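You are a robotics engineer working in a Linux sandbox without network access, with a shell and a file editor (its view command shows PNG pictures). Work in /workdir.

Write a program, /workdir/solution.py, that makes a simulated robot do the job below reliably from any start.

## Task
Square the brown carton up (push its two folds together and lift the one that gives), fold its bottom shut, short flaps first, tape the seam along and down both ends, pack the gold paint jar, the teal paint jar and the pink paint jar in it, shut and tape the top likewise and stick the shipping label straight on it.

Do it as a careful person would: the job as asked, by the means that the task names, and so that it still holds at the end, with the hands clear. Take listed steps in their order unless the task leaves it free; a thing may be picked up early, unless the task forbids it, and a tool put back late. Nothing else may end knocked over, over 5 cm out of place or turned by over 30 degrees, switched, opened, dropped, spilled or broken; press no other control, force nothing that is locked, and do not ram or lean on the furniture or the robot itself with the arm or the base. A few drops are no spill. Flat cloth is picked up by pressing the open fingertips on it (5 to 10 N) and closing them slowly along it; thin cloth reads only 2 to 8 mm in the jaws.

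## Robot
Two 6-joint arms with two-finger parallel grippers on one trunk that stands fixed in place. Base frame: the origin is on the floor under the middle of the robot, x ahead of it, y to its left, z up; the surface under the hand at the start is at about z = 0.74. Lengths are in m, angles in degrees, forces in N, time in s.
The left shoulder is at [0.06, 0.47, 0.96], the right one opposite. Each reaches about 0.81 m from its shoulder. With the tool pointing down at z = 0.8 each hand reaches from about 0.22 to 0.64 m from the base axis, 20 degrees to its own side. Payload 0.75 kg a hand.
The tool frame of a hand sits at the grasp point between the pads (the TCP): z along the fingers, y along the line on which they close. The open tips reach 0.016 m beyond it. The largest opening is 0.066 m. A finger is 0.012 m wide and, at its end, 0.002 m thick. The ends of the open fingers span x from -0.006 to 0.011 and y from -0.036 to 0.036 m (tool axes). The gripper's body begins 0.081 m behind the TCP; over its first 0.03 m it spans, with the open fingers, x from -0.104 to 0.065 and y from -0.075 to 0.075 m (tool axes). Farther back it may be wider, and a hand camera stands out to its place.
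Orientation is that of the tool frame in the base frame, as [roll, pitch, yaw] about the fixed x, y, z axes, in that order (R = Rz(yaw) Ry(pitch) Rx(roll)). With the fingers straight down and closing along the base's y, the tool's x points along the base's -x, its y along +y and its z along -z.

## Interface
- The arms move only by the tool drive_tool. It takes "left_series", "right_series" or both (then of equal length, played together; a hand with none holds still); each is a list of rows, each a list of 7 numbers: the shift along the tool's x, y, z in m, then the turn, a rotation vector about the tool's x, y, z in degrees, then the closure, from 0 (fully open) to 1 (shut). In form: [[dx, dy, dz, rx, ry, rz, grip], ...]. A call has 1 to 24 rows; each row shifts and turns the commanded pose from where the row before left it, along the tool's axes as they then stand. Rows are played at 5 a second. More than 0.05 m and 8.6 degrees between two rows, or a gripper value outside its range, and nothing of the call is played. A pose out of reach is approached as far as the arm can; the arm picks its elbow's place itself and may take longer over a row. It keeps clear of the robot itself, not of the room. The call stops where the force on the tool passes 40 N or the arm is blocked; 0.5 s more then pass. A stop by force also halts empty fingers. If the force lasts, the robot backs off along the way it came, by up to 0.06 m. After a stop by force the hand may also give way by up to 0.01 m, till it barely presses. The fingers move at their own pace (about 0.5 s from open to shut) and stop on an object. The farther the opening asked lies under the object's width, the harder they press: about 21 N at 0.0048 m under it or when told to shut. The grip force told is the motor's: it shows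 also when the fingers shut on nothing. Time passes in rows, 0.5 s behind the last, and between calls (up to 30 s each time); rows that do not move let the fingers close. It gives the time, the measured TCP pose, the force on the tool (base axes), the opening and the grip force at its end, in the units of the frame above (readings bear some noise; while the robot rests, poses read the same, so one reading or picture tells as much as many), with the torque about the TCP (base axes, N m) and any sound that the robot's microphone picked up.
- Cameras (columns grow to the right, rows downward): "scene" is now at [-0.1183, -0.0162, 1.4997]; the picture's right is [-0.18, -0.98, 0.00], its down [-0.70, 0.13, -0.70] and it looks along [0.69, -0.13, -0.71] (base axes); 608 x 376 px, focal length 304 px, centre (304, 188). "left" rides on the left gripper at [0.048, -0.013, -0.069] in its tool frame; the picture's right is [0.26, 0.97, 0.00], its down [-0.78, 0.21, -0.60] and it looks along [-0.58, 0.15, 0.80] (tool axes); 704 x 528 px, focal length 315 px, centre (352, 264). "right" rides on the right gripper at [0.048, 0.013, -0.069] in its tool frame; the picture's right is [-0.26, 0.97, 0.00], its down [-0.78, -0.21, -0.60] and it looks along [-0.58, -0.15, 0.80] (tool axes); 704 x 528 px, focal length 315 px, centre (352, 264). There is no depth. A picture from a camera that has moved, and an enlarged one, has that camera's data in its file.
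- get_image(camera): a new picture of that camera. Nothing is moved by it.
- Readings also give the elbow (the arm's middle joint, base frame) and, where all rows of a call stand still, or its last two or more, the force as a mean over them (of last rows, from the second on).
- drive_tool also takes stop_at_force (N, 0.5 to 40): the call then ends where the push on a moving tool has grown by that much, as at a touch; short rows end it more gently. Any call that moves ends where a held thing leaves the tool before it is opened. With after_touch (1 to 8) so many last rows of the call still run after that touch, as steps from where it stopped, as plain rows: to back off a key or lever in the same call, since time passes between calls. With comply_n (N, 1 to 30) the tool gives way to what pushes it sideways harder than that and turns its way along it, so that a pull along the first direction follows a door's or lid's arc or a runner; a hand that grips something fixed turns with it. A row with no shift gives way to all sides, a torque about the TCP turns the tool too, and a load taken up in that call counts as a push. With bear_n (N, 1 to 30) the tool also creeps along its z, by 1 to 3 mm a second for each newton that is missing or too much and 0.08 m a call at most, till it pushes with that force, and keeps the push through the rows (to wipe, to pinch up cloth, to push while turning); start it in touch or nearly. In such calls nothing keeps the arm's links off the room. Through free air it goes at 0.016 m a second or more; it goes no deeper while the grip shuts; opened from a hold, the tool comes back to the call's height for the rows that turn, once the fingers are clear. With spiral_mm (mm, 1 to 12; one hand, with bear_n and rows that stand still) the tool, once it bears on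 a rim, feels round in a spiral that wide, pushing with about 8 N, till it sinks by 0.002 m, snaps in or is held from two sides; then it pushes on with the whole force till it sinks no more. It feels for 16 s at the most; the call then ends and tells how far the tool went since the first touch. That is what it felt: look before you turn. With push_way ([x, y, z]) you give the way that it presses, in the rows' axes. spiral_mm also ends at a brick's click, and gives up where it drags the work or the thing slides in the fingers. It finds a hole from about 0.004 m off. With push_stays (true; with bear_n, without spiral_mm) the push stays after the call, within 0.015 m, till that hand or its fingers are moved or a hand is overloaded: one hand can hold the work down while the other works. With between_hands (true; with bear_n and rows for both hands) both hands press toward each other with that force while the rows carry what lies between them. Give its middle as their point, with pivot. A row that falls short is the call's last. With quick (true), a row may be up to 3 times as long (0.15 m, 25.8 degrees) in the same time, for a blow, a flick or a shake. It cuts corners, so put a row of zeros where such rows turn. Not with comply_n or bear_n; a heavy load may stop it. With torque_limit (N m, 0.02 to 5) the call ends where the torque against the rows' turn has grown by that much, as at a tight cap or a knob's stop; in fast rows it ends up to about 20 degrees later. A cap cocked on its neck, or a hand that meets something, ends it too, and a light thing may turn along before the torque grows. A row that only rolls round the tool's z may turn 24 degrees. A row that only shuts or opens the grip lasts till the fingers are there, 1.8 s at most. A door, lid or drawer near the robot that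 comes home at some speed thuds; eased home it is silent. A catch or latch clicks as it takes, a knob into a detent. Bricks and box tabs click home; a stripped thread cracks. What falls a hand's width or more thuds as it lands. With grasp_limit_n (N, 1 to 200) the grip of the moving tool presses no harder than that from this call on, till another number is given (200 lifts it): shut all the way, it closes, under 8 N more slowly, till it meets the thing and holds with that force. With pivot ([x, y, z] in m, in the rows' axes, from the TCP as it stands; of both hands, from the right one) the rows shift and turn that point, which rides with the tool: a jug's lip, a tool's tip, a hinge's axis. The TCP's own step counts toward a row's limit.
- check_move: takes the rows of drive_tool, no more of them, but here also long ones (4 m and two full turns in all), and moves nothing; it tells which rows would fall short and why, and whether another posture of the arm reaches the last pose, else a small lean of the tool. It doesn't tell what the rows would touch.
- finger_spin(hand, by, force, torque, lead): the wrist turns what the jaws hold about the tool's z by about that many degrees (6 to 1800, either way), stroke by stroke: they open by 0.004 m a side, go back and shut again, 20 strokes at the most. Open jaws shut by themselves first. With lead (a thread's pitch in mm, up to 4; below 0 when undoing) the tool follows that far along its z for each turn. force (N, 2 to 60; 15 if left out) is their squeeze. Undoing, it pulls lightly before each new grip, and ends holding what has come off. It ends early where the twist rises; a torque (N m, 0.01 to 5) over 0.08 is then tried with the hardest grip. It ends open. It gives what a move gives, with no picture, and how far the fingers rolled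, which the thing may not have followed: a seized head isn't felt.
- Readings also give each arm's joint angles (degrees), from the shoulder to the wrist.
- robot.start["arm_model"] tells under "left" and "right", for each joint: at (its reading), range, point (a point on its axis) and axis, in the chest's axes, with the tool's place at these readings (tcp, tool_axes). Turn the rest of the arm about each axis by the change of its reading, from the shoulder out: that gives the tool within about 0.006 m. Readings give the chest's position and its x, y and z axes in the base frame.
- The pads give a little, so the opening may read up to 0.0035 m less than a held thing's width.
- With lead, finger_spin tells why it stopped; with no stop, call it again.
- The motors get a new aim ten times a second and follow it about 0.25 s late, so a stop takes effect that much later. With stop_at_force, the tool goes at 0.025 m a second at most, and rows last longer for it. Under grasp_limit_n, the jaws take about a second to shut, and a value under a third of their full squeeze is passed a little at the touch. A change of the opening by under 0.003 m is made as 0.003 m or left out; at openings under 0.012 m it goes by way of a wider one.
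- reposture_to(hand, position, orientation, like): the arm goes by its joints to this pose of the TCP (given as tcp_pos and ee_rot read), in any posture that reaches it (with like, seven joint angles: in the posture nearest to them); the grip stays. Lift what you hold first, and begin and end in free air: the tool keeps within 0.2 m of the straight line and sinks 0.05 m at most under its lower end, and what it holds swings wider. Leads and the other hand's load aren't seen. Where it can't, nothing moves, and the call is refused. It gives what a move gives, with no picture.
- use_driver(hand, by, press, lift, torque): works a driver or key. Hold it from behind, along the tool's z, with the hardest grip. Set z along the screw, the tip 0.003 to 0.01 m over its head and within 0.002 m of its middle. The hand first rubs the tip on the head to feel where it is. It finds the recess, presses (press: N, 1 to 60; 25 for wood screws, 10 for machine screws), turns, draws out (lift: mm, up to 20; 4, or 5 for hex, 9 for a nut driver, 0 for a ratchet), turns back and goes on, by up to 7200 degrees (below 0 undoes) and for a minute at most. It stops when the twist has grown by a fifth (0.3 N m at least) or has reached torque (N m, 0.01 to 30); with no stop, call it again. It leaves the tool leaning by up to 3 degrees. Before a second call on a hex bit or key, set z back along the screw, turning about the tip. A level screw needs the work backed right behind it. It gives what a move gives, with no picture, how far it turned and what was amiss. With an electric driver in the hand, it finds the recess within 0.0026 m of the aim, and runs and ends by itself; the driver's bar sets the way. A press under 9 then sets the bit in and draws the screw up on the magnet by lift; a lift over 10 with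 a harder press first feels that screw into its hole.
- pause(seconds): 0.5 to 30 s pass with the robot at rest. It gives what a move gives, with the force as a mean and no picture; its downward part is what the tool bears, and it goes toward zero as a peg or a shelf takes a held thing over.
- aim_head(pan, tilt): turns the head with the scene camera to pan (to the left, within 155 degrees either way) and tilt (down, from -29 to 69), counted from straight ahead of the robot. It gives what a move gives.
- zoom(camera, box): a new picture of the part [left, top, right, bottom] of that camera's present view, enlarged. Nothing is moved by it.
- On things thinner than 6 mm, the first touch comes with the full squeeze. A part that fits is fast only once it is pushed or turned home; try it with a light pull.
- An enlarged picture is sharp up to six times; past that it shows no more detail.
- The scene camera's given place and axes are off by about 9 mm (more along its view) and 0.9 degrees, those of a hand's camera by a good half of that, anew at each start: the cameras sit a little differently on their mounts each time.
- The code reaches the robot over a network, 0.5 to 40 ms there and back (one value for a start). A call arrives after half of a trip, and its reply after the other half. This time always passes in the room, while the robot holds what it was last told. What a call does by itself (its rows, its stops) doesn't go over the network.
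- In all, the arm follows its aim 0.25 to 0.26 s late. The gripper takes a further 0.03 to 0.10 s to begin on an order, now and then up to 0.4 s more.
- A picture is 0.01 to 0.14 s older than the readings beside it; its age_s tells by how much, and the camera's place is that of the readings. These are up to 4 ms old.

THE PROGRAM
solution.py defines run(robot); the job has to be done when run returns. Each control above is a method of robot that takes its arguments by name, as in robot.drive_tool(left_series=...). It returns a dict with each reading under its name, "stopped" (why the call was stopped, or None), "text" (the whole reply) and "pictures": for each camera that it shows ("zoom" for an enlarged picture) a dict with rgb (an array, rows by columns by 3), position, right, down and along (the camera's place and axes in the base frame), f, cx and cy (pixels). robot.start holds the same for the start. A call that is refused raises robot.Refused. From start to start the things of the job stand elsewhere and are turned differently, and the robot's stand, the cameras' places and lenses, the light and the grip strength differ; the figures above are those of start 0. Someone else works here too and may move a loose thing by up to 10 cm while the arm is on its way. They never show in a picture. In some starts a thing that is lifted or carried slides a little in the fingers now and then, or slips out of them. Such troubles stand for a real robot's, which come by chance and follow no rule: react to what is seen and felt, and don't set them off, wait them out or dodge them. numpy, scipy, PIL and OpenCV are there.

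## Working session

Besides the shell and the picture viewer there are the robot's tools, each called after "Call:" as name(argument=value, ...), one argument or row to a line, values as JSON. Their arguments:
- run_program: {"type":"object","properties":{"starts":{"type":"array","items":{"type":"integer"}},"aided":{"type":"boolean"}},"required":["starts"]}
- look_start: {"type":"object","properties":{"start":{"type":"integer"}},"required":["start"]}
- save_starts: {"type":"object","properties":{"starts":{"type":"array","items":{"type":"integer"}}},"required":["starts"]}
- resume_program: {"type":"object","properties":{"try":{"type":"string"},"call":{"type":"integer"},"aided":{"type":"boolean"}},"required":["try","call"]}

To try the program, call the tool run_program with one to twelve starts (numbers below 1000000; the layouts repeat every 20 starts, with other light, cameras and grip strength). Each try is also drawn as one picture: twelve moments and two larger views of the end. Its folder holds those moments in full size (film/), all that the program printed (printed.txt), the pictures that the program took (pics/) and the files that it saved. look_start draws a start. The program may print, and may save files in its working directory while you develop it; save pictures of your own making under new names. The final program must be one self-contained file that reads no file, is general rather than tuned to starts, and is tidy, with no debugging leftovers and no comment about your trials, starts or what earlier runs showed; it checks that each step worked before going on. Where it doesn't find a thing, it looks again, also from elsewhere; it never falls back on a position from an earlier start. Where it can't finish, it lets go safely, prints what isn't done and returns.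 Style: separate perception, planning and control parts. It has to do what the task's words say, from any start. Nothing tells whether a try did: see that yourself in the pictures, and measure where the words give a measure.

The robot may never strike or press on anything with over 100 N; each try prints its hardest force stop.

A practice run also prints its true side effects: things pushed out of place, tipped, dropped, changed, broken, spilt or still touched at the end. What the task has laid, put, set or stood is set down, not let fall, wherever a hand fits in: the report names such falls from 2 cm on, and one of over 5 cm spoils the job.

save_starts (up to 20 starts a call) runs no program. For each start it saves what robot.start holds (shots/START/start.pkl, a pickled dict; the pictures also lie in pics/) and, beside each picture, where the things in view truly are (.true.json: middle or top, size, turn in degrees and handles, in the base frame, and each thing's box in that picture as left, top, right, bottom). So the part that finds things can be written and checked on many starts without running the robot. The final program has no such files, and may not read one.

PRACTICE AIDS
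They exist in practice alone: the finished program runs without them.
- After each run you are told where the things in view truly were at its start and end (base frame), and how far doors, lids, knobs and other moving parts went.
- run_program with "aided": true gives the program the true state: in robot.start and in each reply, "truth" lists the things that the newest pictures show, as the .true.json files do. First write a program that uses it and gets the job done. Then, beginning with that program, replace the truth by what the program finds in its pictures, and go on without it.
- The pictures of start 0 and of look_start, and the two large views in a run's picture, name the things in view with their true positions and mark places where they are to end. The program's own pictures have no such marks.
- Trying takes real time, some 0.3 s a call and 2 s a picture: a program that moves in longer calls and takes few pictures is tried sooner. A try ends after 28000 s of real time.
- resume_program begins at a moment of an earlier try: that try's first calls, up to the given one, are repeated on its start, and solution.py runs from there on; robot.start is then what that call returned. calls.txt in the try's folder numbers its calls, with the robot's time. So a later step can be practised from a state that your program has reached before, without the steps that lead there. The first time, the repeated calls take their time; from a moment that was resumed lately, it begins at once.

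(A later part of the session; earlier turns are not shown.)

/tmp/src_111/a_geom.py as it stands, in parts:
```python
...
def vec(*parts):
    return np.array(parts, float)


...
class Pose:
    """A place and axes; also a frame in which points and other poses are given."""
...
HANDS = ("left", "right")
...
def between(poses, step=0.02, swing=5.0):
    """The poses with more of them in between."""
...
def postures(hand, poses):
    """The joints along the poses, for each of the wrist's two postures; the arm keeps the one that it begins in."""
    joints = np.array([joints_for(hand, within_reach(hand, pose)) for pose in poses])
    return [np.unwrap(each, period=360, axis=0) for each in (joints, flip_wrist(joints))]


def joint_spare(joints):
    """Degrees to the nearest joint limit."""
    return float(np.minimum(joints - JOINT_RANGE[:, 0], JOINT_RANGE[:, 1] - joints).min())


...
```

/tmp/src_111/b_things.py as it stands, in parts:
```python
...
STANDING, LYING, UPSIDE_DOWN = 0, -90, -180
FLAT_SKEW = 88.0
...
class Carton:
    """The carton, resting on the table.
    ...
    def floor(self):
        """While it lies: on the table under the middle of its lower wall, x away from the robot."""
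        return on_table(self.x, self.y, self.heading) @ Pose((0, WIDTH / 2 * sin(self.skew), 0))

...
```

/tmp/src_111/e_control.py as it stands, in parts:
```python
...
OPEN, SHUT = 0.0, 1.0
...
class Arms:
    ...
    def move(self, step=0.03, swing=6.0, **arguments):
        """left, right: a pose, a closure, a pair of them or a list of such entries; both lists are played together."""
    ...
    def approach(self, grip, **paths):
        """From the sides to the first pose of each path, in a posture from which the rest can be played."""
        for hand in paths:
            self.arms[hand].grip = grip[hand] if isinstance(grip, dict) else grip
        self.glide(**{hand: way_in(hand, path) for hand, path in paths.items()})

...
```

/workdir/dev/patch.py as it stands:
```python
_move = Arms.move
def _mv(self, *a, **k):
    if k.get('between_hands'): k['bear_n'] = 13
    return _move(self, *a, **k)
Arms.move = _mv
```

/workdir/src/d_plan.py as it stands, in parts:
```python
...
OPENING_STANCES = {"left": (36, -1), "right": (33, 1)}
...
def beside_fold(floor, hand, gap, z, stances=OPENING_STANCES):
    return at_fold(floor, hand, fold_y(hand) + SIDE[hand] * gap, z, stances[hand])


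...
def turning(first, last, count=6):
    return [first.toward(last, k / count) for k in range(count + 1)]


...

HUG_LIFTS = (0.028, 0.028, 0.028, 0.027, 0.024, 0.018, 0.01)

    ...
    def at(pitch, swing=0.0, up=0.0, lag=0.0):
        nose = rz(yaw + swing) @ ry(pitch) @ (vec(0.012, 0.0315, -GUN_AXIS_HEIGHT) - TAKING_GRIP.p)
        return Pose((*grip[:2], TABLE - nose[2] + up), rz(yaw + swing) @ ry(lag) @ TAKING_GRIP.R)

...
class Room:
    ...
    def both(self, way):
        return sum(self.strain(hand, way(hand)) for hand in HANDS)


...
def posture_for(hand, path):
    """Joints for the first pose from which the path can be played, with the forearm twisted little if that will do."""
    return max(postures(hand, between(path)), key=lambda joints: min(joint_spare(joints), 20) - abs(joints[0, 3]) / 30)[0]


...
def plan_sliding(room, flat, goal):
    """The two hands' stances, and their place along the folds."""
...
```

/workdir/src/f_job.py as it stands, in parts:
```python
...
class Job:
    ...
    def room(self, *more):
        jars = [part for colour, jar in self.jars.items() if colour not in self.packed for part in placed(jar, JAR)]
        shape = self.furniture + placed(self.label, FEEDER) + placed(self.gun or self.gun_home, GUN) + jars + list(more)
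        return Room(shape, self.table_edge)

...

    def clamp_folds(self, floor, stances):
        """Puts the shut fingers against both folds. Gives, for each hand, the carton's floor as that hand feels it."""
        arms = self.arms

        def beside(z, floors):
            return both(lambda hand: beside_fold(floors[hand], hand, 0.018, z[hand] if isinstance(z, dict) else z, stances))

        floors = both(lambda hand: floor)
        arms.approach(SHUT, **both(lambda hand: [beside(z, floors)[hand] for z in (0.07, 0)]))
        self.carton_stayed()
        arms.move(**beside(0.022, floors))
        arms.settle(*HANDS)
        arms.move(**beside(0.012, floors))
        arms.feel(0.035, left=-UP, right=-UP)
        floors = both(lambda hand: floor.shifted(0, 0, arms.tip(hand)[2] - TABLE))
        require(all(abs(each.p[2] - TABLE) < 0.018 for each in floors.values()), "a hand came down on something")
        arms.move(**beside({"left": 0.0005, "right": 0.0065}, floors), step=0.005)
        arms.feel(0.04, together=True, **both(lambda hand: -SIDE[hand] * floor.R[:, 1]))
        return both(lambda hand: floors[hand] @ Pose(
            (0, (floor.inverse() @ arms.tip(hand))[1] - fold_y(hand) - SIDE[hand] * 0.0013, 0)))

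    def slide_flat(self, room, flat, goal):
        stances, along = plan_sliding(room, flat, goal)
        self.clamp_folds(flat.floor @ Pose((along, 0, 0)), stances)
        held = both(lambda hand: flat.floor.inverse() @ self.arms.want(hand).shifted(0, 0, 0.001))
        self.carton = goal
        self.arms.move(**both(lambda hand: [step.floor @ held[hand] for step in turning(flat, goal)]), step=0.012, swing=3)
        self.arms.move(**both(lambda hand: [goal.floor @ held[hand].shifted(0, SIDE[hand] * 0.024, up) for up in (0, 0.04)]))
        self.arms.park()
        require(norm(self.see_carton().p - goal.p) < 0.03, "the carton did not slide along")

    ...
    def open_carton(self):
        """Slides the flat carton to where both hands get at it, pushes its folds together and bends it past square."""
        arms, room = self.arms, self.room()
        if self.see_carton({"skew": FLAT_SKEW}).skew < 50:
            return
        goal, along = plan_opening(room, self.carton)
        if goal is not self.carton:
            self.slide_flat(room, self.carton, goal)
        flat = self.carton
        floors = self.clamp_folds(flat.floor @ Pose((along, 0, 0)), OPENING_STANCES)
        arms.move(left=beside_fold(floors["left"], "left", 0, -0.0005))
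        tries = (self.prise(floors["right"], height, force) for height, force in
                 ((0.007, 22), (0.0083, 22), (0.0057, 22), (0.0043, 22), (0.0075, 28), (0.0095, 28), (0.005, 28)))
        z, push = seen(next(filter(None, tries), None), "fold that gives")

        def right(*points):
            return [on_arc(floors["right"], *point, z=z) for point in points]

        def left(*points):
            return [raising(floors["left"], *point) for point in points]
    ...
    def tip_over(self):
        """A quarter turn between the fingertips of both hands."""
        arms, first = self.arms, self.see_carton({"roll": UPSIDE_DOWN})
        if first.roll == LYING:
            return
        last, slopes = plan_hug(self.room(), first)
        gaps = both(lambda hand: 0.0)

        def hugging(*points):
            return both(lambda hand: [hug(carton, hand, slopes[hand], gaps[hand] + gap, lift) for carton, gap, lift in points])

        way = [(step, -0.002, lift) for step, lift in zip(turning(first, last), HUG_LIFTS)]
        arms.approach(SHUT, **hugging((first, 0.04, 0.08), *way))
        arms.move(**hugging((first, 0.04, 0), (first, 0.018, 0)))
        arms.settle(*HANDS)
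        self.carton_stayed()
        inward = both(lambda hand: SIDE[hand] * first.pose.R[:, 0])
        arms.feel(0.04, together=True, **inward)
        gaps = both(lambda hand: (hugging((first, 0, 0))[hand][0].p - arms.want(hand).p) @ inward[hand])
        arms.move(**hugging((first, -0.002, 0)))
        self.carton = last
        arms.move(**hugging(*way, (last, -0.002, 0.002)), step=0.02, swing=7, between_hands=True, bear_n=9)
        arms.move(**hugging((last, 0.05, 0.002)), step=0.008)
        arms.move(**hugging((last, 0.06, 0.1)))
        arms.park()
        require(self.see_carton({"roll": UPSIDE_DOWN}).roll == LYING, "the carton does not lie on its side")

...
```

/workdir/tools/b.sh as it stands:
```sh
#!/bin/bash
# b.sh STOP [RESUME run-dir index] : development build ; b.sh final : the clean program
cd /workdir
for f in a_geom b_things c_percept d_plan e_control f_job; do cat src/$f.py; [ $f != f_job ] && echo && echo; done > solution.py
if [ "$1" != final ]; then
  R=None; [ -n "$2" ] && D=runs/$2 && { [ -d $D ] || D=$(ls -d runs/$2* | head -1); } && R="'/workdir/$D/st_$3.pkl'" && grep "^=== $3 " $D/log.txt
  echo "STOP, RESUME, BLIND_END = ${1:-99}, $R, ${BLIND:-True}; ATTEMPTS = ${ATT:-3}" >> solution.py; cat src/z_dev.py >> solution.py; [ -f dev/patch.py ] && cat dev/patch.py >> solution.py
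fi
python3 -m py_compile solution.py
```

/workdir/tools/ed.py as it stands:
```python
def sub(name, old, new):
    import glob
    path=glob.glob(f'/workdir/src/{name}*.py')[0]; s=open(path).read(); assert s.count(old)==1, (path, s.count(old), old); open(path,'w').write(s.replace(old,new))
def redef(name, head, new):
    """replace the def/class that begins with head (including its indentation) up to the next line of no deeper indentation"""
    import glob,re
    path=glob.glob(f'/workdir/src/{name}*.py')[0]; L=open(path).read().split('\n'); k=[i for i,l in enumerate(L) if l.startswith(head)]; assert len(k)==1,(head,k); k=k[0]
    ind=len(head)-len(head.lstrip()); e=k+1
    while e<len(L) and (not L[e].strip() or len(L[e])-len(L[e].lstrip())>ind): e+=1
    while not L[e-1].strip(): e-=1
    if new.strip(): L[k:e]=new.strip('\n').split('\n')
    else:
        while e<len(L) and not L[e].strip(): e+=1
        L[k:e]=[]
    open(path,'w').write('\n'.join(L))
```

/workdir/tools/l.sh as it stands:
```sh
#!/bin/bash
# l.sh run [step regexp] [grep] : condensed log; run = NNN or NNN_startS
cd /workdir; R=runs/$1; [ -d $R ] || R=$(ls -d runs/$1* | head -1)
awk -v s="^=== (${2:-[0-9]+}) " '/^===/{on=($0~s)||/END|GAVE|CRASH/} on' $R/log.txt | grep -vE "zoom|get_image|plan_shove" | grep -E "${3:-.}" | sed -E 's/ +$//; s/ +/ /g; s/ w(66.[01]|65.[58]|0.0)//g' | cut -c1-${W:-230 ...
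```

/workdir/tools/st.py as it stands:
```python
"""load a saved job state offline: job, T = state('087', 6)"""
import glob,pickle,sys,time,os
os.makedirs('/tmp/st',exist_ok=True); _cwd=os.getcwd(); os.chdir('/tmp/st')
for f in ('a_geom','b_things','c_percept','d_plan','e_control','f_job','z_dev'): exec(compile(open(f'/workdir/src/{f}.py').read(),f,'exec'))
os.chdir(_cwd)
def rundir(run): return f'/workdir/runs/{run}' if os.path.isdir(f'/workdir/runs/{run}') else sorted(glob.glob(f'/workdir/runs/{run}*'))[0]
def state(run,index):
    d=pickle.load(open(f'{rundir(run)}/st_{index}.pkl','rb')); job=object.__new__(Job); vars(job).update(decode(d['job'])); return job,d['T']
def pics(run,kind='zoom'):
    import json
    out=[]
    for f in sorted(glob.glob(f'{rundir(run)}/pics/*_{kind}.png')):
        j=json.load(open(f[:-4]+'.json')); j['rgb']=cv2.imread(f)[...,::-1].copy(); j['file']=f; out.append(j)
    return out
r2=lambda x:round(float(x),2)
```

Call:
resume_program(
  try="112_start83",
  call=303,
  aided=true,
)

```text
start 83: the program ran to its end; ended at 603 s after 25 calls; force stops 0; side effects: none; picture: runs/113_start83/film.png
truly, at the start (base frame, m): brown carton middle [0.384, -0.034, 0.742], turned -114.0 degrees; gold paint jar middle [0.442, 0.161, 0.772], turned 173.0 degrees; brown carton inside top [0.345, -0.017, 0.818], turned -114.0 degrees; teal paint jar middle [0.394, 0.262, 0.772], turned -50.0 degrees; pink paint jar middle [0.309, 0.227, 0.772], turned 51.0 degrees; shipping label middle [0.557, 0.248, 0.815], turned -104.0 degrees; brown carton left wall middle [0.398, -0.002, 0.748], turned to 2.0 degrees (shut 90.0, open 0.0); brown carton left bottom flap middle [0.323, 0.032, 0.748], turned to 0.0 degrees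 (shut 90.0, open 0.0); brown carton front bottom flap middle [0.305, 0.001, 0.742], turned to 0.0 degrees (shut 90.0, open 0.0); brown carton back wall middle [0.323, -0.171, 0.751], turned to 178.0 degrees (shut 90.0, open 0.0); brown carton left top flap middle [0.473, -0.035, 0.748], turned to 0.0 degrees (shut 90.0, open 0.0); brown carton front top flap middle [0.463, -0.069, 0.742], turned to 0.0 degrees (shut 90.0, open 0.0); brown carton back bottom flap middle [0.244, -0.135, 0.751], turned to 0.0 degrees (shut 90.0, open 0.0); brown carton back top flap middle [0.402, -0.206, 0.751], turned to 0.0 degrees (shut 90.0, open 0.0); carton leaflet middle [0.636, -0.09, 0.873], turned -91.0 degrees; purple t-shirt middle [0.349, 0.453, 0.761], its own corners (two of the hem, then the upper outer ends) [[0.306, 0.445, 0.745], [0.292, 0.472, 0.742], [0.335, 0.408, 0.741], [0.292, 0.526, 0.741]], the middle of its top edge [0.388, 0.442, 0.746], 27% lying open
truly, at the end (base frame, m): brown carton middle [0.409, -0.032, 0.895], turned -99.0 degrees; gold paint jar middle [0.359, 0.64, 0.772], turned -118.0 degrees; teal paint jar middle [0.46, 0.619, 0.772], turned 2.0 degrees; pink paint jar middle [0.361, 0.738, 0.772], turned 138.0 degrees; shipping label middle [0.557, 0.248, 0.815], turned -104.0 degrees; light switch rocker middle [0.735, 0.65, 1.143], turned to 7.0 degrees (shut -7.0, open 7.0)
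truly, parts that move: brown carton left wall turns from 90 (shut) to 0 (open) degrees: 2 at the start, 2 to 134 on the way, 89.1 at the end; brown carton left bottom flap turns from 90 (shut) to 0 (open) degrees: 0 at the start, -7.8 to 172 on the way, 90 at the end; brown carton front bottom flap turns from 90 (shut) to 0 (open) degrees: 0 at the start, 0 to 90.4 on the way, 90.3 at the end; brown carton back wall turns from 90 (shut) to 0 (open) degrees: 178 at the start, 46 to 178 on the way, 90.9 at the end; brown carton left top flap turns from 90 (shut) to 0 (open) degrees: 0 at the start, 0 to 0 on the way, 0 at the end; brown carton front top flap turns from 90 (shut) to 0 (open) degrees: 0 at the start, -1.6 to 3.3 on the way, 0.7 at the end; brown carton back bottom flap turns from 90 (shut) to 0 (open) degrees: 0 at the start, 0 to 90.4 on the way, 90.2 at the end; brown carton back top flap turns from 90 (shut) to 0 (open) degrees: 0 at the start, 0 to 2.3 on the way, 0.9 at the end
```

```bash
cd /workdir; cat > /tmp/s2.py <<'E'
exec(open('tools/st.py').read())
job,_=state('112_start135',4)
flat=Carton(.370,-.331,-4.9,roll=LYING,skew=FLAT_SKEW); goal=flat.at(vec(.39,-.21,-9)); room=job.room()
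st,al=plan_sliding(room,flat,goal); print(st,al)
for hand in HANDS:
    path=[beside_fold(c.floor@Pose((al,0,0)),hand,.018,z,st) for c,z in ((flat,.07),(flat,0),(goal,0))]
    for p in (path[:2],path):
        for o in postures(hand,between(p)): print(hand,len(p),o[0].round(),o[-1].round(),r2(joint_spare(o)))
        print('  ->',posture_for(hand,p).round())
E
python3 /tmp/s2.py
```

```text
{'left': (np.float64(39.5), -1), 'right': (np.float64(22.0), 1)} -0.04
left 2 [  57.   52.   62.   38.   39. -152.] [  57.   60.   61.   44.   34. -160.] 10.48
left 2 [  57.   52.   62. -142.  -39.   28.] [  57.   60.   61. -136.  -34.   20.] 10.48
  -> [  57.   52.   62.   38.   39. -152.]
left 3 [  57.   52.   62.   38.   39. -152.] [  45.   48.   86.   60.   37. -191.] -16.29
left 3 [  57.   52.   62. -142.  -39.   28.] [  45.   48.   86. -120.  -37.  -11.] 10.48
  -> [  57.   52.   62. -142.  -39.   28.]
right 2 [-30.   8. 134.  26.  50. -44.] [-30.  22. 135.  34.  38. -54.] 42.79
right 2 [ -30.    8.  134. -154.  -50.  136.] [ -30.   22.  135. -146.  -38.  126.] 21.34
  -> [-30.   8. 134.  26.  50. -44.]
right 3 [-30.   8. 134.  26.  50. -44.] [ -3.  19. 143.  55.  27. -46.] 35.27
right 3 [ -30.    8.  134. -154.  -50.  136.] [  -3.   19.  143. -125.  -27.  134.] 21.34
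  -> [-30.   8. 134.  26.  50. -44.]
```

```bash
cd /workdir; tools/l.sh 113_start83 9 | cut -c1-200 | tail -8; python3 - <<'E'
exec(open('tools/ed.py').read())
sub('f_','''    def clamp_folds(self, floor, stances):
        """Puts the shut fingers against both folds. Gives, for each hand, the carton's floor as that hand feels it."""
        arms = self.arms

        def beside(z, floors):
            return both(lambda hand: beside_fold(floors[hand], hand, 0.018, z[hand] if isinstance(z, dict) else z, stances))

        floors = both(lambda hand: floor)
        arms.approach(SHUT, **both(lambda hand: [beside(z, floors)[hand] for z in (0.07, 0)]))
''','''    def clamp_folds(self, floor, stances, later):
        """Puts the shut fingers against both folds, in postures that serve for the later place too.

        Gives, for each hand, the carton's floor as that hand feels it.
        """
        arms = self.arms

        def beside(z, floors):
            return both(lambda hand: beside_fold(floors[hand], hand, 0.018, z[hand] if isinstance(z, dict) else z, stances))

        floors = both(lambda hand: floor)
        arms.approach(SHUT, **both(lambda hand: [beside_fold(place, hand, 0.018, z, stances) for place, z in
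                                                 ((floor, 0.07), (floor, 0), (later, 0))]))
''')
sub('f_','''        self.clamp_folds(flat.floor @ Pose((along, 0, 0)), stances)
''','''        self.clamp_folds(flat.floor @ Pose((along, 0, 0)), stances, goal.floor @ Pose((along, 0, 0)))
''')
sub('f_','''        flat = self.carton
        floors = self.clamp_folds(flat.floor @ Pose((along, 0, 0)), OPENING_STANCES)
''','''        flat = self.carton
        floor = flat.floor @ Pose((along, 0, 0))
        floors = self.clamp_folds(floor, OPENING_STANCES, floor)
''')
E
grep -h "plan_sliding" runs/1[01]*/log.txt | sed -E 's/np.float64//g' | awk '{print $3,$4,$5,$7,$8,$9,$11}' | sort | uniq -c | sort -k1nr | head -40
```

```text
#319 tip_over:1880 |l p[234 -61 867] e[-6 -1 -2] F[-5 15 4] |r p[470 -197 867] e[3 -4 -1] F[17 -1 -5] || C[367 -86 864] hrt[58 -180 0] sk-1 bbf=90 fbf=90 lbf=92 rbf=92
#320 tip_over:1882 |l p[233 -61 866] e[-8 0 -3] F[-6 17 4] |r p[470 -197 867] e[5 -6 -1] F[16 -1 -5]
#321 tip_over:1884 |l p[424 91 864] e[29 -8 2] F[-10 17 9] |r p[415 -155 856] e[-15 3 -5] F[-7 -16 4] || C[410 -34 818] hrt[-10 -90 0] sk-1 bbf=90 fbf=90 lbf=90 rbf=90
#322 tip_over:1885 |l p[407 132 857] e[19 -18 -5] F[10 -6 -6] |r p[416 -191 860] e[-21 19 -1] F[11 4 -6] || C[409 -33 818] hrt[-9 -90 0] sk-1 bbf=90 fbf=90 lbf=90 rbf=90
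#323 tip_over:1886 |l p[407 141 956] e[21 -19 -5] F[0 0 -6] |r p[418 -201 960] e[-21 19 1] F[0 0 -6]
#324 tip_over:1887 |l p[393 525 1294] e[20 -20 2] F[5 4 4] |r p[318 -500 1274] e[-22 21 1] F[6 -3 6] ||
>> saw carton [410 -33] h-9.6 roll-90 sk0.0 fl0 ERR [1 0 0] h-0.3 sk0.9
=== 10 END (after call 328, t=601.4, real 72)
      3 {'left': ((15.75), 1), ((22.0), 1)} -0.03 0.00
      3 {'left': ((17.0), 1), ((19.5), 1)} 0.01 0.00
      3 {'left': ((20.75), 1), ((22.0), 1)} -0.04 0.00
      3 {'left': ((22.0), 1), ((23.25), 1)} 0.0 0.00
      3 {'left': ((23.25), 1), ((20.75), 1)} -0.02 0.00
      2 {'left': ((-71.75), -1), ((4.5), 1)} 0.1 110.38
      2 {'left': ((15.75), 1), ((18.25), 1)} -0.02 0.00
      2 {'left': ((22.0), 1), ((-1.75), 1)} -0.04 0.01
      2 {'left': ((22.0), 1), ((13.25), 1)} -0.06 0.01
      2 {'left': ((22.0), 1), ((14.5), 1)} -0.02 0.00
      2 {'left': ((22.0), 1), ((20.75), 1)} -0.005 0.00
      2 {'left': ((22.0), 1), ((20.75), 1)} -0.02 0.00
      2 {'left': ((23.25), 1), ((18.25), 1)} -0.005 0.00
      2 {'left': ((23.25), 1), ((19.5), 1)} -0.02 0.00
      2 {'left': ((44.32210718563212), 1), ((19.308024087869505), 1)} -0.039 0.10
      1 {'left': ((13.25), 1), ((22.0), 1)} -0.035 0.20
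      1 {'left': ((13.25), 1), ((22.0), 1)} -0.035 0.21
      1 {'left': ((13.25), 1), ((22.0), 1)} -0.035 0.23
      1 {'left': ((14.5), 1), ((19.5), 1)} -0.015 0.00
      1 {'left': ((14.5), 1), ((20.75), 1)} -0.025 0.00
      1 {'left': ((14.5), 1), ((22.0), 1)} -0.03 0.00
      1 {'left': ((14.5), 1), ((22.0), 1)} -0.035 0.15
      1 {'left': ((14.5), 1), ((22.0), 1)} -0.035 0.16
      1 {'left': ((15.75), 1), ((20.75), 1)} -0.025 0.00
      1 {'left': ((15.75), 1), ((23.25), 1)} 0.005 0.00
      1 {'left': ((17.0), 1), ((17.0), 1)} 0.01 0.00
      1 {'left': ((17.0), 1), ((18.25), 1)} -0.025 0.00
      1 {'left': ((17.0), 1), ((18.25), 1)} 0.01 0.00
      1 {'left': ((17.0), 1), ((19.5), 1)} -0.01 0.00
      1 {'left': ((17.0), 1), ((20.75), 1)} -0.025 0.00
      1 {'left': ((17.0), 1), ((22.0), 1)} -0.04 0.00
      1 {'left': ((18.25), 1), ((22.0), 1)} -0.035 0.00
      1 {'left': ((19.5), -1), ((0.75), 1)} 0.08 12.19
      1 {'left': ((19.5), -1), ((8.25), 1)} 0.075 11.76
      1 {'left': ((19.5), 1), ((22.0), 1)} -0.025 0.00
      1 {'left': ((19.5), 1), ((22.0), 1)} -0.03 0.00
      1 {'left': ((19.79895631974332), -1), ((-0.06114042889738158), 1)} 0.077 11.61
      1 {'left': ((20.75), 1), ((22.0), 1)} -0.02 0.01
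      1 {'left': ((20.75), 1), ((22.0), 1)} -0.05 0.00
      1 {'left': ((20.75), 1), ((9.5), 1)} 0.01 0.00
```

```bash
cd /workdir; python3 - <<'E'
exec(open('tools/ed.py').read())
sub('f_','''        way = [(step, -0.002, lift) for step, lift in zip(turning(first, last), HUG_LIFTS)]''','''        way = [(step, -HUG_SQUEEZE, lift) for step, lift in zip(turning(first, last), HUG_LIFTS)]''')
sub('f_','''        arms.move(**hugging((first, -0.002, 0)))''','''        arms.move(**hugging((first, -HUG_SQUEEZE, 0)))''')
sub('f_','''(last, -0.002, 0.002)), step=0.02, swing=7, between_hands=True, bear_n=9)''','''(last, -HUG_SQUEEZE, 0.002)), step=0.02, swing=7, between_hands=True, bear_n=12)''')
sub('d_','''HUG_LIFTS = (0.028, 0.028, 0.028, 0.027, 0.024, 0.018, 0.01)''','''HUG_SQUEEZE, HUG_LIFTS = 0.01, (0.028, 0.028, 0.028, 0.027, 0.024, 0.018, 0.01)''')
E
: > dev/patch.py; ATT=1 BLIND=False tools/b.sh 9 112_start83 9
```

```text
=== 9 tip the carton on its side (after call 303, t=543.0, real 937)
```

Call:
resume_program(
  try="112_start83",
  call=303,
  aided=true,
)

```text
start 83: the program ran to its end; ended at 603 s after 25 calls; force stops 0; side effects: none; picture: runs/114_start83/film.png
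truly, at the start (base frame, m): brown carton middle [0.384, -0.034, 0.742], turned -114.0 degrees; gold paint jar middle [0.442, 0.161, 0.772], turned 173.0 degrees; brown carton inside top [0.345, -0.017, 0.818], turned -114.0 degrees; teal paint jar middle [0.394, 0.262, 0.772], turned -50.0 degrees; pink paint jar middle [0.309, 0.227, 0.772], turned 51.0 degrees; shipping label middle [0.557, 0.248, 0.815], turned -104.0 degrees; brown carton left wall middle [0.398, -0.002, 0.748], turned to 2.0 degrees (shut 90.0, open 0.0); brown carton left bottom flap middle [0.323, 0.032, 0.748], turned to 0.0 degrees (shut 90.0, open 0.0); brown carton front bottom flap middle [0.305, 0.001, 0.742], turned to 0.0 degrees (shut 90.0, open 0.0); brown carton back wall middle [0.323, -0.171, 0.751], turned to 178.0 degrees (shut 90.0, open 0.0); brown carton left top flap middle [0.473, -0.035, 0.748], turned to 0.0 degrees (shut 90.0, open 0.0); brown carton front top flap middle [0.463, -0.069, 0.742], turned to 0.0 degrees (shut 90.0, open 0.0); brown carton back bottom flap middle [0.244, -0.135, 0.751], turned to 0.0 degrees (shut 90.0, open 0.0); brown carton back top flap middle [0.402, -0.206, 0.751], turned to 0.0 degrees (shut 90.0, open 0.0); carton leaflet middle [0.636, -0.09, 0.873], turned -91.0 degrees; purple t-shirt middle [0.349, 0.453, 0.761], its own corners (two of the hem, then the upper outer ends) [[0.306, 0.445, 0.745], [0.292, 0.472, 0.742], [0.335, 0.408, 0.741], [0.292, 0.526, 0.741]], the middle of its top edge [0.388, 0.442, 0.746], 27% lying open
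truly, at the end (base frame, m): brown carton middle [0.414, -0.032, 0.895], turned -95.0 degrees; gold paint jar middle [0.359, 0.64, 0.772], turned -118.0 degrees; teal paint jar middle [0.46, 0.619, 0.772], turned 2.0 degrees; pink paint jar middle [0.361, 0.738, 0.772], turned 138.0 degrees; shipping label middle [0.557, 0.248, 0.815], turned -104.0 degrees; light switch rocker middle [0.735, 0.65, 1.143], turned to 7.0 degrees (shut -7.0, open 7.0)
truly, parts that move: brown carton left wall turns from 90 (shut) to 0 (open) degrees: 2 at the start, 2 to 89.1 on the way, 89.1 at the end; brown carton left bottom flap turns from 90 (shut) to 0 (open) degrees: 0 at the start, 0 to 91.7 on the way, 90 at the end; brown carton front bottom flap turns from 90 (shut) to 0 (open) degrees: 0 at the start, 0 to 90.3 on the way, 90.3 at the end; brown carton back wall turns from 90 (shut) to 0 (open) degrees: 178 at the start, 90.9 to 178 on the way, 90.9 at the end; brown carton left top flap turns from 90 (shut) to 0 (open) degrees: 0 at the start, 0 to 0 on the way, 0 at the end; brown carton front top flap turns from 90 (shut) to 0 (open) degrees: 0 at the start, 0 to 0.7 on the way, 0.7 at the end; brown carton back bottom flap turns from 90 (shut) to 0 (open) degrees: 0 at the start, 0 to 90.3 on the way, 90.2 at the end; brown carton back top flap turns from 90 (shut) to 0 (open) degrees: 0 at the start, 0 to 0 on the way, 0 at the end
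```

```bash
cd /workdir; tools/l.sh 114_start83 9 | cut -c1-200 | tail -8
```

```text
#319 tip_over:1885 |l p[233 -61 866] e[-6 -1 -2] F[-5 11 3] |r p[470 -197 867] e[3 -4 0] F[17 0 -4] || C[367 -86 864] hrt[58 -180 0] sk-1 bbf=90 fbf=90 lbf=92 rbf=92
#320 tip_over:1887 |l p[232 -66 862] e[-16 -1 -6] F[-11 25 2] |r p[470 -200 868] e[12 -12 0] F[24 -5 -6] || C[368 -88 864] hrt[57 -180 0] sk-1 bbf=90 fbf=90 lbf=92 rbf=92
#321 tip_over:1889 |l p[416 92 862] e[20 1 0] F[-11 19 9] |r p[422 -156 855] e[-7 -6 -6] F[-12 -19 4] || C[415 -35 818] hrt[-6 -90 0] sk-1 bbf=90 fbf=90 lbf=90 rbf=90
#322 tip_over:1890 |l p[399 140 858] e[12 -10 -4] F[10 -5 -6] |r p[424 -199 861] e[-14 11 0] F[10 4 -5] || C[414 -33 818] hrt[-6 -90 0] sk-1 bbf=90 fbf=90 lbf=90 rbf=90
#323 tip_over:1891 |l p[399 149 957] e[13 -11 -3] F[1 0 -6] |r p[426 -209 959] e[-13 10 0] F[-1 1 -5]
#324 tip_over:1892 |l p[385 532 1295] e[12 -13 2] F[5 5 6] |r p[327 -508 1274] e[-14 13 1] F[5 -2 7] ||
>> saw carton [416 -33] h-5.5 roll-90 sk0.0 fl0 ERR [1 0 0] h0.1 sk0.9
=== 10 END (after call 328, t=602.0, real 77)
```

```bash
cd /workdir; cat tools/tp.sh; for s in 66 99; do echo == $s; tools/tp.sh 112_start$s 1 62 | cut -c1-190; done
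```

```text
#!/bin/bash
# tp.sh run_start N LINES : tape log before the Nth complaint
grep -E "roller|SAYS.*tape|heard|=== (8|16)" runs/$1/log.txt | sed -E 's/ \|r p\[[^]]*\]//; s/ w[0-9.]+//; s/\|\| C\[[^]]*\] hrt\[[^]]*\] sk-?[0-9]+//; s/ [a-z]{3}=-?[0-9]+//g; s/ roll:[0-9]+//; s/ r\[[^]]*\]//' | awk '/heard/{sub(/.*heard:/,""); printf " <%s>", $0; next} {printf "\n%s", $0}' | cut -c1-130 | awk -v N=$2 '/SAYS/{n++} {print} n==N{exit}' | tail -${3:-20}
== 66
#352 e[1 1 -7] F[-13 -10 -14]  roller[49 -9 89] lean-8 side3
=== 16 shut and tape the top (after call 519, t=1033.4, real 1574)
#547 tape_far_wall:2002 e[0 -2 -6] F[-16 -4 -10]  roller[259 73 27] lean3 side8
#548 e[1 -2 -7] F[-19 -2 -10]  roller[164 -2 33] lean-19 side-3
>> saw grip [-206 35 -8] pitch49 roller [161 -1 33] ERR [-6 2 2] grip22.8
#551 e[0 -2 -10] F[-10 -2 -4]  roller[158 -1 -21] lean-24 side-2
>> saw grip [-208 35 -8] pitch48 roller [156 -3 -22] ERR [-4 2 2] grip22.7
#554 e[1 -1 -11] F[22 3 -4]  roller[156 -3 -27] lean-23 side-3
#555 e[2 -4 -10] F[20 1 -4]  roller[127 -5 -25] lean-23 side-3
#556 e[3 -6 -10] F[21 1 -4]  roller[127 -4 -27] lean-22 side-2
#557 e[4 -8 -10] F[22 1 -4]  roller[127 -4 -30] lean-21 side-2
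#558 e[5 -9 -10] F[21 0 -4]  roller[127 -4 -31] lean-20 side-2
#559 e[5 -9 -9] F[20 0 -4]  roller[127 -5 -34] lean-18 side-2
#560 e[5 -10 -9] F[20 0 -3]  roller[126 -5 -36] lean-17 side-2 < rip>
#561 e[5 -8 -5] F[5 -3 1]  roller[127 -4 -41] lean-14 side-2 < rip>
#562 e[5 -9 -10] F[4 -2 -11]  roller[128 -5 -29] lean-14 side-2 < rip>
#563 e[3 -4 -8] F[1 -1 -10]  roller[115 -3 11] lean-17 side-2
#564 e[1 -1 -6] F[-18 -2 -8]  roller[124 2 26] lean-23 side-2
#565 e[2 -2 -6] F[19 2 -2]  roller[148 -1 -16] lean-22 side-2
#566 e[7 -11 -5] F[7 -5 2]  roller[127 -3 -44] lean-14 side-1 < rip>
#567 e[7 -11 -10] F[4 -3 -12]  roller[127 -4 -33] lean-14 side-1 < rip>
#568 e[4 -8 -6] F[4 -2 -8]  roller[117 -2 8] lean-16 side-1 < rip>
#569 e[0 -1 -7] F[-19 -3 -9]  roller[124 1 22] lean-22 side-1
#570 e[2 -1 -9] F[13 9 0]  roller[102 10 43] lean10 side1
>> saw grip [-208 36 -7] pitch50 roller [96 10 36] ERR [-8 1 -6] grip22.8
#573 e[1 0 -7] F[12 9 -2]  roller[85 -1 31] lean10 side-2
#574 e[-1 1 -1] F[2 2 7]  roller[80 3 15] lean10 side-0 < rip>
#575 e[0 2 3] F[3 2 9]  roller[80 4 15] lean10 side-1
#576 e[1 -1 2] F[6 3 -3]  roller[33 4 14] lean11 side0 < rip>
#577 tape_top:2037 |l p[438 -34 890] e[2 -1 0] F[-14 10 0]  roller[31 3 14] lean10 side-0 < rip>
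#578 e[0 -3 1] F[2 2 -5]  roller[-2 0 14] lean10 side-0 < rip>
#579 e[0 -2 2] F[3 4 0]  roller[-39 2 15] lean10 side0
#580 tape_top:2040 |l p[420 -57 875] e[1 0 0] F[3 -1 3]  roller[-39 3 15] lean10 side1
#581 tape_top:2042 |l p[419 -57 873] e[1 0 0] F[2 -1 4]  roller[-41 2 15] lean10 side0
#582 tape_top:2042 |l p[419 -57 872] e[1 0 0] F[2 -2 4]  roller[-40 2 14] lean10 side0
#583 tape_top:2042 |l p[419 -56 870] e[1 0 0] F[2 -2 3]  roller[-40 2 14] lean10 side0
#584 tape_top:2042 |l p[418 -56 867] e[0 0 0] F[1 1 3]  roller[-40 2 14] lean10 side0
#585 tape_top:2042 |l p[418 -56 865] e[0 1 0] F[3 -1 4]  roller[-40 2 14] lean10 side0
#586 tape_top:2042 |l p[418 -56 862] e[0 0 0] F[1 -1 4]  roller[-40 2 14] lean10 side0
#587 tape_top:2042 |l p[418 -56 860] e[0 1 -1] F[2 -1 3]  roller[-40 2 14] lean10 side0
#588 tape_top:2042 |l p[418 -56 858] e[0 1 0] F[2 -2 4]  roller[-40 2 14] lean10 side0
#589 tape_top:2042 |l p[418 -56 856] e[0 1 0] F[1 -1 4]  roller[-40 2 14] lean10 side0
#590 tape_top:2042 |l p[418 -56 855] e[-1 1 1] F[2 -1 5]  roller[-40 2 14] lean10 side0
#591 tape_top:2042 |l p[418 -57 854] e[0 0 3] F[4 -3 6]  roller[-40 2 14] lean10 side0
#592 tape_top:2042 |l p[417 -58 854] e[-1 -1 5] F[6 -4 7]  roller[-40 2 14] lean10 side0
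#593 tape_top:2042 |l p[417 -58 854] e[-1 -1 7] F[-1 1 8]  roller[-40 2 14] lean10 side0
#594 tape_top:2042 |l p[417 -58 854] e[-1 -1 9] F[6 -5 8]  roller[-40 2 14] lean10 side0
#595 e[1 -2 0] F[-4 -10 -5]  roller[-73 4 14] lean10 side1
#596 e[1 1 5] F[0 2 8]  roller[-77 7 14] lean10 side1 < snap, rip>
#597 e[-1 0 -2] F[-4 -9 -7]  roller[-118 2 8] lean9 side0 < rip>
#598 e[0 1 -5] F[2 -15 -7]  roller[-148 6 35] lean42 side2
#599 e[1 1 -6] F[5 -19 -4]  roller[-159 5 20] lean63 side2
>> saw grip [-187 34 -7] pitch53 roller [-156 12 19] ERR [1 2 -1] grip22.7
#602 e[-1 0 -5] F[-1 4 0]  roller[-138 -5 -13] lean66 side-1
#603 e[-6 2 -8] F[-7 20 -9]  roller[-125 0 -26] lean64 side0
#604 e[-10 3 -6] F[-5 7 -1]  roller[-125 1 -27] lean62 side0 < rip>
#605 e[-1 0 -6] F[0 3 0]  roller[-151 -7 -44] lean60 side-1
#606 e[-11 3 -8] F[-8 20 -10]  roller[-125 0 -50] lean62 side-0 < snap, rip>
#607 e[0 2 -7] F[3 18 -1]  roller[-180 -3 34] lean15 side-1 < snap>
#608 e[1 0 -7] F[2 14 -2]  roller[-177 -7 42] lean11 side-2
#609 e[2 0 -6] F[-14 -5 -13]  roller[56 -15 95] lean-10 side-5
>> SAYS Trying to shut and tape the top: the tape tore off.
== 99
#510 e[3 -6 -9] F[23 2 -3]  roller[127 0 -28] lean-20 side-1
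#511 e[4 -8 -7] F[22 1 -3]  roller[128 2 -29] lean-18 side-0
#512 e[5 -8 -8] F[23 2 -2]  roller[127 0 -32] lean-17 side-1 < rip>
#513 e[3 -8 -7] F[4 -3 -1]  roller[127 0 -44] lean-15 side-1 < rip>
#514 e[4 -8 -9] F[2 -2 -12]  roller[129 -2 -30] lean-15 side-1
#515 e[1 -5 -7] F[0 -1 -9]  roller[120 -1 9] lean-16 side-1
#516 e[0 -2 -8] F[-21 -4 -10]  roller[136 3 18] lean-19 side-0
#517 e[0 -2 -11] F[-13 -2 -5]  roller[154 1 -27] lean-19 side-2
#518 e[4 -9 -6] F[6 -2 2]  roller[128 -1 -46] lean-13 side-1 < rip>
#519 e[4 -8 -7] F[8 -1 -9]  roller[128 -1 -31] lean-13 side-1 < rip>
#520 e[2 -6 -6] F[0 -2 -10]  roller[123 1 6] lean-14 side-1
#521 e[0 -1 -8] F[-21 -4 -9]  roller[134 2 17] lean-19 side-1
#522 e[0 -2 -7] F[4 0 1]  roller[154 5 -25] lean-19 side-1
#523 e[5 -10 -4] F[6 -1 2]  roller[128 -2 -48] lean-12 side-1 < rip>
#524 e[5 -10 -8] F[1 -3 -11]  roller[128 -2 -36] lean-12 side-1
#525 e[5 -8 -4] F[1 -2 -9]  roller[125 0 4] lean-13 side-1
#526 e[0 -2 -7] F[-20 -4 -9]  roller[136 2 15] lean-19 side-1
#527 e[0 -3 -8] F[-2 -2 -1]  roller[155 2 -29] lean-19 side-2
#528 e[-1 -1 -5] F[13 8 1]  roller[107 9 47] lean12 side1
>> saw grip [-215 34 -10] pitch50 roller [96 2 33] ERR [-19 -3 -12] grip24.1
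#531 e[0 -1 -6] F[13 9 0]  roller[93 4 38] lean13 side-0
#532 e[-3 -1 -4] F[1 2 2]  roller[90 5 18] lean12 side0
#533 e[-1 -1 -3] F[4 2 3]  roller[92 4 14] lean13 side-0
#534 e[2 -1 1] F[7 3 8]  roller[91 6 13] lean13 side-0 < snap, rip>
#535 e[2 1 6] F[6 6 12]  roller[91 7 13] lean13 side-0
#536 e[1 -2 5] F[8 7 2]  roller[45 1 14] lean14 side-1 < rip>
#537 tape_top:2037 |l p[417 -26 890] e[0 1 0] F[-14 12 1]  roller[44 1 14] lean14 side-1
#538 e[1 -3 5] F[9 8 2]  roller[6 4 14] lean13 side0 < rip>
#539 e[0 -3 5] F[7 7 0]  roller[-28 1 13] lean13 side-0 < rip>
#540 tape_top:2040 |l p[402 -52 876] e[0 1 0] F[3 -3 4]  roller[-30 2 13] lean12 side0
#541 tape_top:2042 |l p[403 -52 874] e[0 1 0] F[2 -2 4]  roller[-30 2 13] lean12 side0
#542 tape_top:2042 |l p[403 -53 872] e[0 0 0] F[3 -3 4]  roller[-30 2 13] lean12 side0
#543 tape_top:2042 |l p[402 -52 869] e[0 1 0] F[3 -2 4]  roller[-30 2 13] lean12 side0
#544 tape_top:2042 |l p[403 -53 867] e[1 0 0] F[3 -2 4]  roller[-30 2 13] lean12 side0
#545 tape_top:2042 |l p[402 -53 865] e[0 0 1] F[4 -4 4]  roller[-30 2 13] lean12 side0
#546 tape_top:2042 |l p[402 -52 863] e[0 1 0] F[3 -2 4]  roller[-30 2 13] lean12 side0
#547 tape_top:2042 |l p[402 -52 860] e[0 1 -1] F[3 -1 4]  roller[-32 1 13] lean12 side-0
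#548 tape_top:2042 |l p[402 -52 858] e[-1 1 -1] F[0 1 3]  roller[-30 0 13] lean13 side-0
#549 tape_top:2042 |l p[402 -52 856] e[0 0 0] F[1 0 4]  roller[-30 0 13] lean13 side-0
#550 tape_top:2042 |l p[402 -53 854] e[0 0 0] F[3 -3 5]  roller[-30 0 13] lean13 side-0
#551 tape_top:2042 |l p[402 -53 854] e[0 0 2] F[1 0 6]  roller[-30 0 13] lean13 side-0
#552 tape_top:2042 |l p[402 -54 854] e[0 -1 4] F[4 -2 6]  roller[-30 0 13] lean13 side-0
#553 tape_top:2042 |l p[402 -54 854] e[0 -1 6] F[-1 0 8]  roller[-30 0 13] lean13 side-0
#554 tape_top:2042 |l p[403 -55 854] e[1 -2 9] F[4 -2 8]  roller[-30 -1 13] lean13 side-0
#555 e[-2 -3 4] F[4 4 -2]  roller[-67 1 13] lean12 side0 < rip>
#556 e[1 -2 4] F[-2 -10 -5]  roller[-103 2 13] lean12 side0 < rip>
#557 e[-3 -2 -3] F[4 -14 -7]  roller[-143 -2 44] lean44 side1
#558 e[-2 -3 -3] F[6 -15 -4]  roller[-158 -2 30] lean66 side1
>> saw grip [-193 33 -10] pitch49 roller [-158 -4 20] ERR [-4 -7 -7] grip23.9
#561 e[-2 -3 -3] F[-1 3 -1]  roller[-136 2 7] lean69 side2
#562 e[-2 -1 -1] F[-4 15 -7]  roller[-110 8 14] lean71 side3
#563 e[-2 -3 -3] F[-1 2 0]  roller[-100 9 16] lean73 side2
#564 e[-1 -4 -3] F[-1 3 -2]  roller[-90 13 21] lean75 side2
#565 e[-1 -4 -2] F[-1 3 0]  roller[-135 1 -4] lean69 side2
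#566 e[-9 0 -1] F[-9 16 -8]  roller[-126 1 -15] lean66 side2 < rip>
#567 e[-2 -2 -3] F[-1 2 -1]  roller[-143 -3 -35] lean65 side1
#568 e[-10 0 -3] F[-8 16 -9]  roller[-125 -2 -37] lean65 side1 < rip>
#569 e[-8 0 -2] F[-4 4 0]  roller[-124 -5 -50] lean65 side-1 < snap, rip>
#570 e[-3 -2 -2] F[0 14 0]  roller[-171 2 45] lean19 side2 < snap>
#571 e[-1 -2 -4] F[0 14 -1]  roller[-173 2 52] lean13 side2
#572 e[2 -2 -5] F[-14 -5 -14]  roller[60 3 102] lean-8 side-0
>> SAYS Trying to shut and tape the top: the tape tore off.
```

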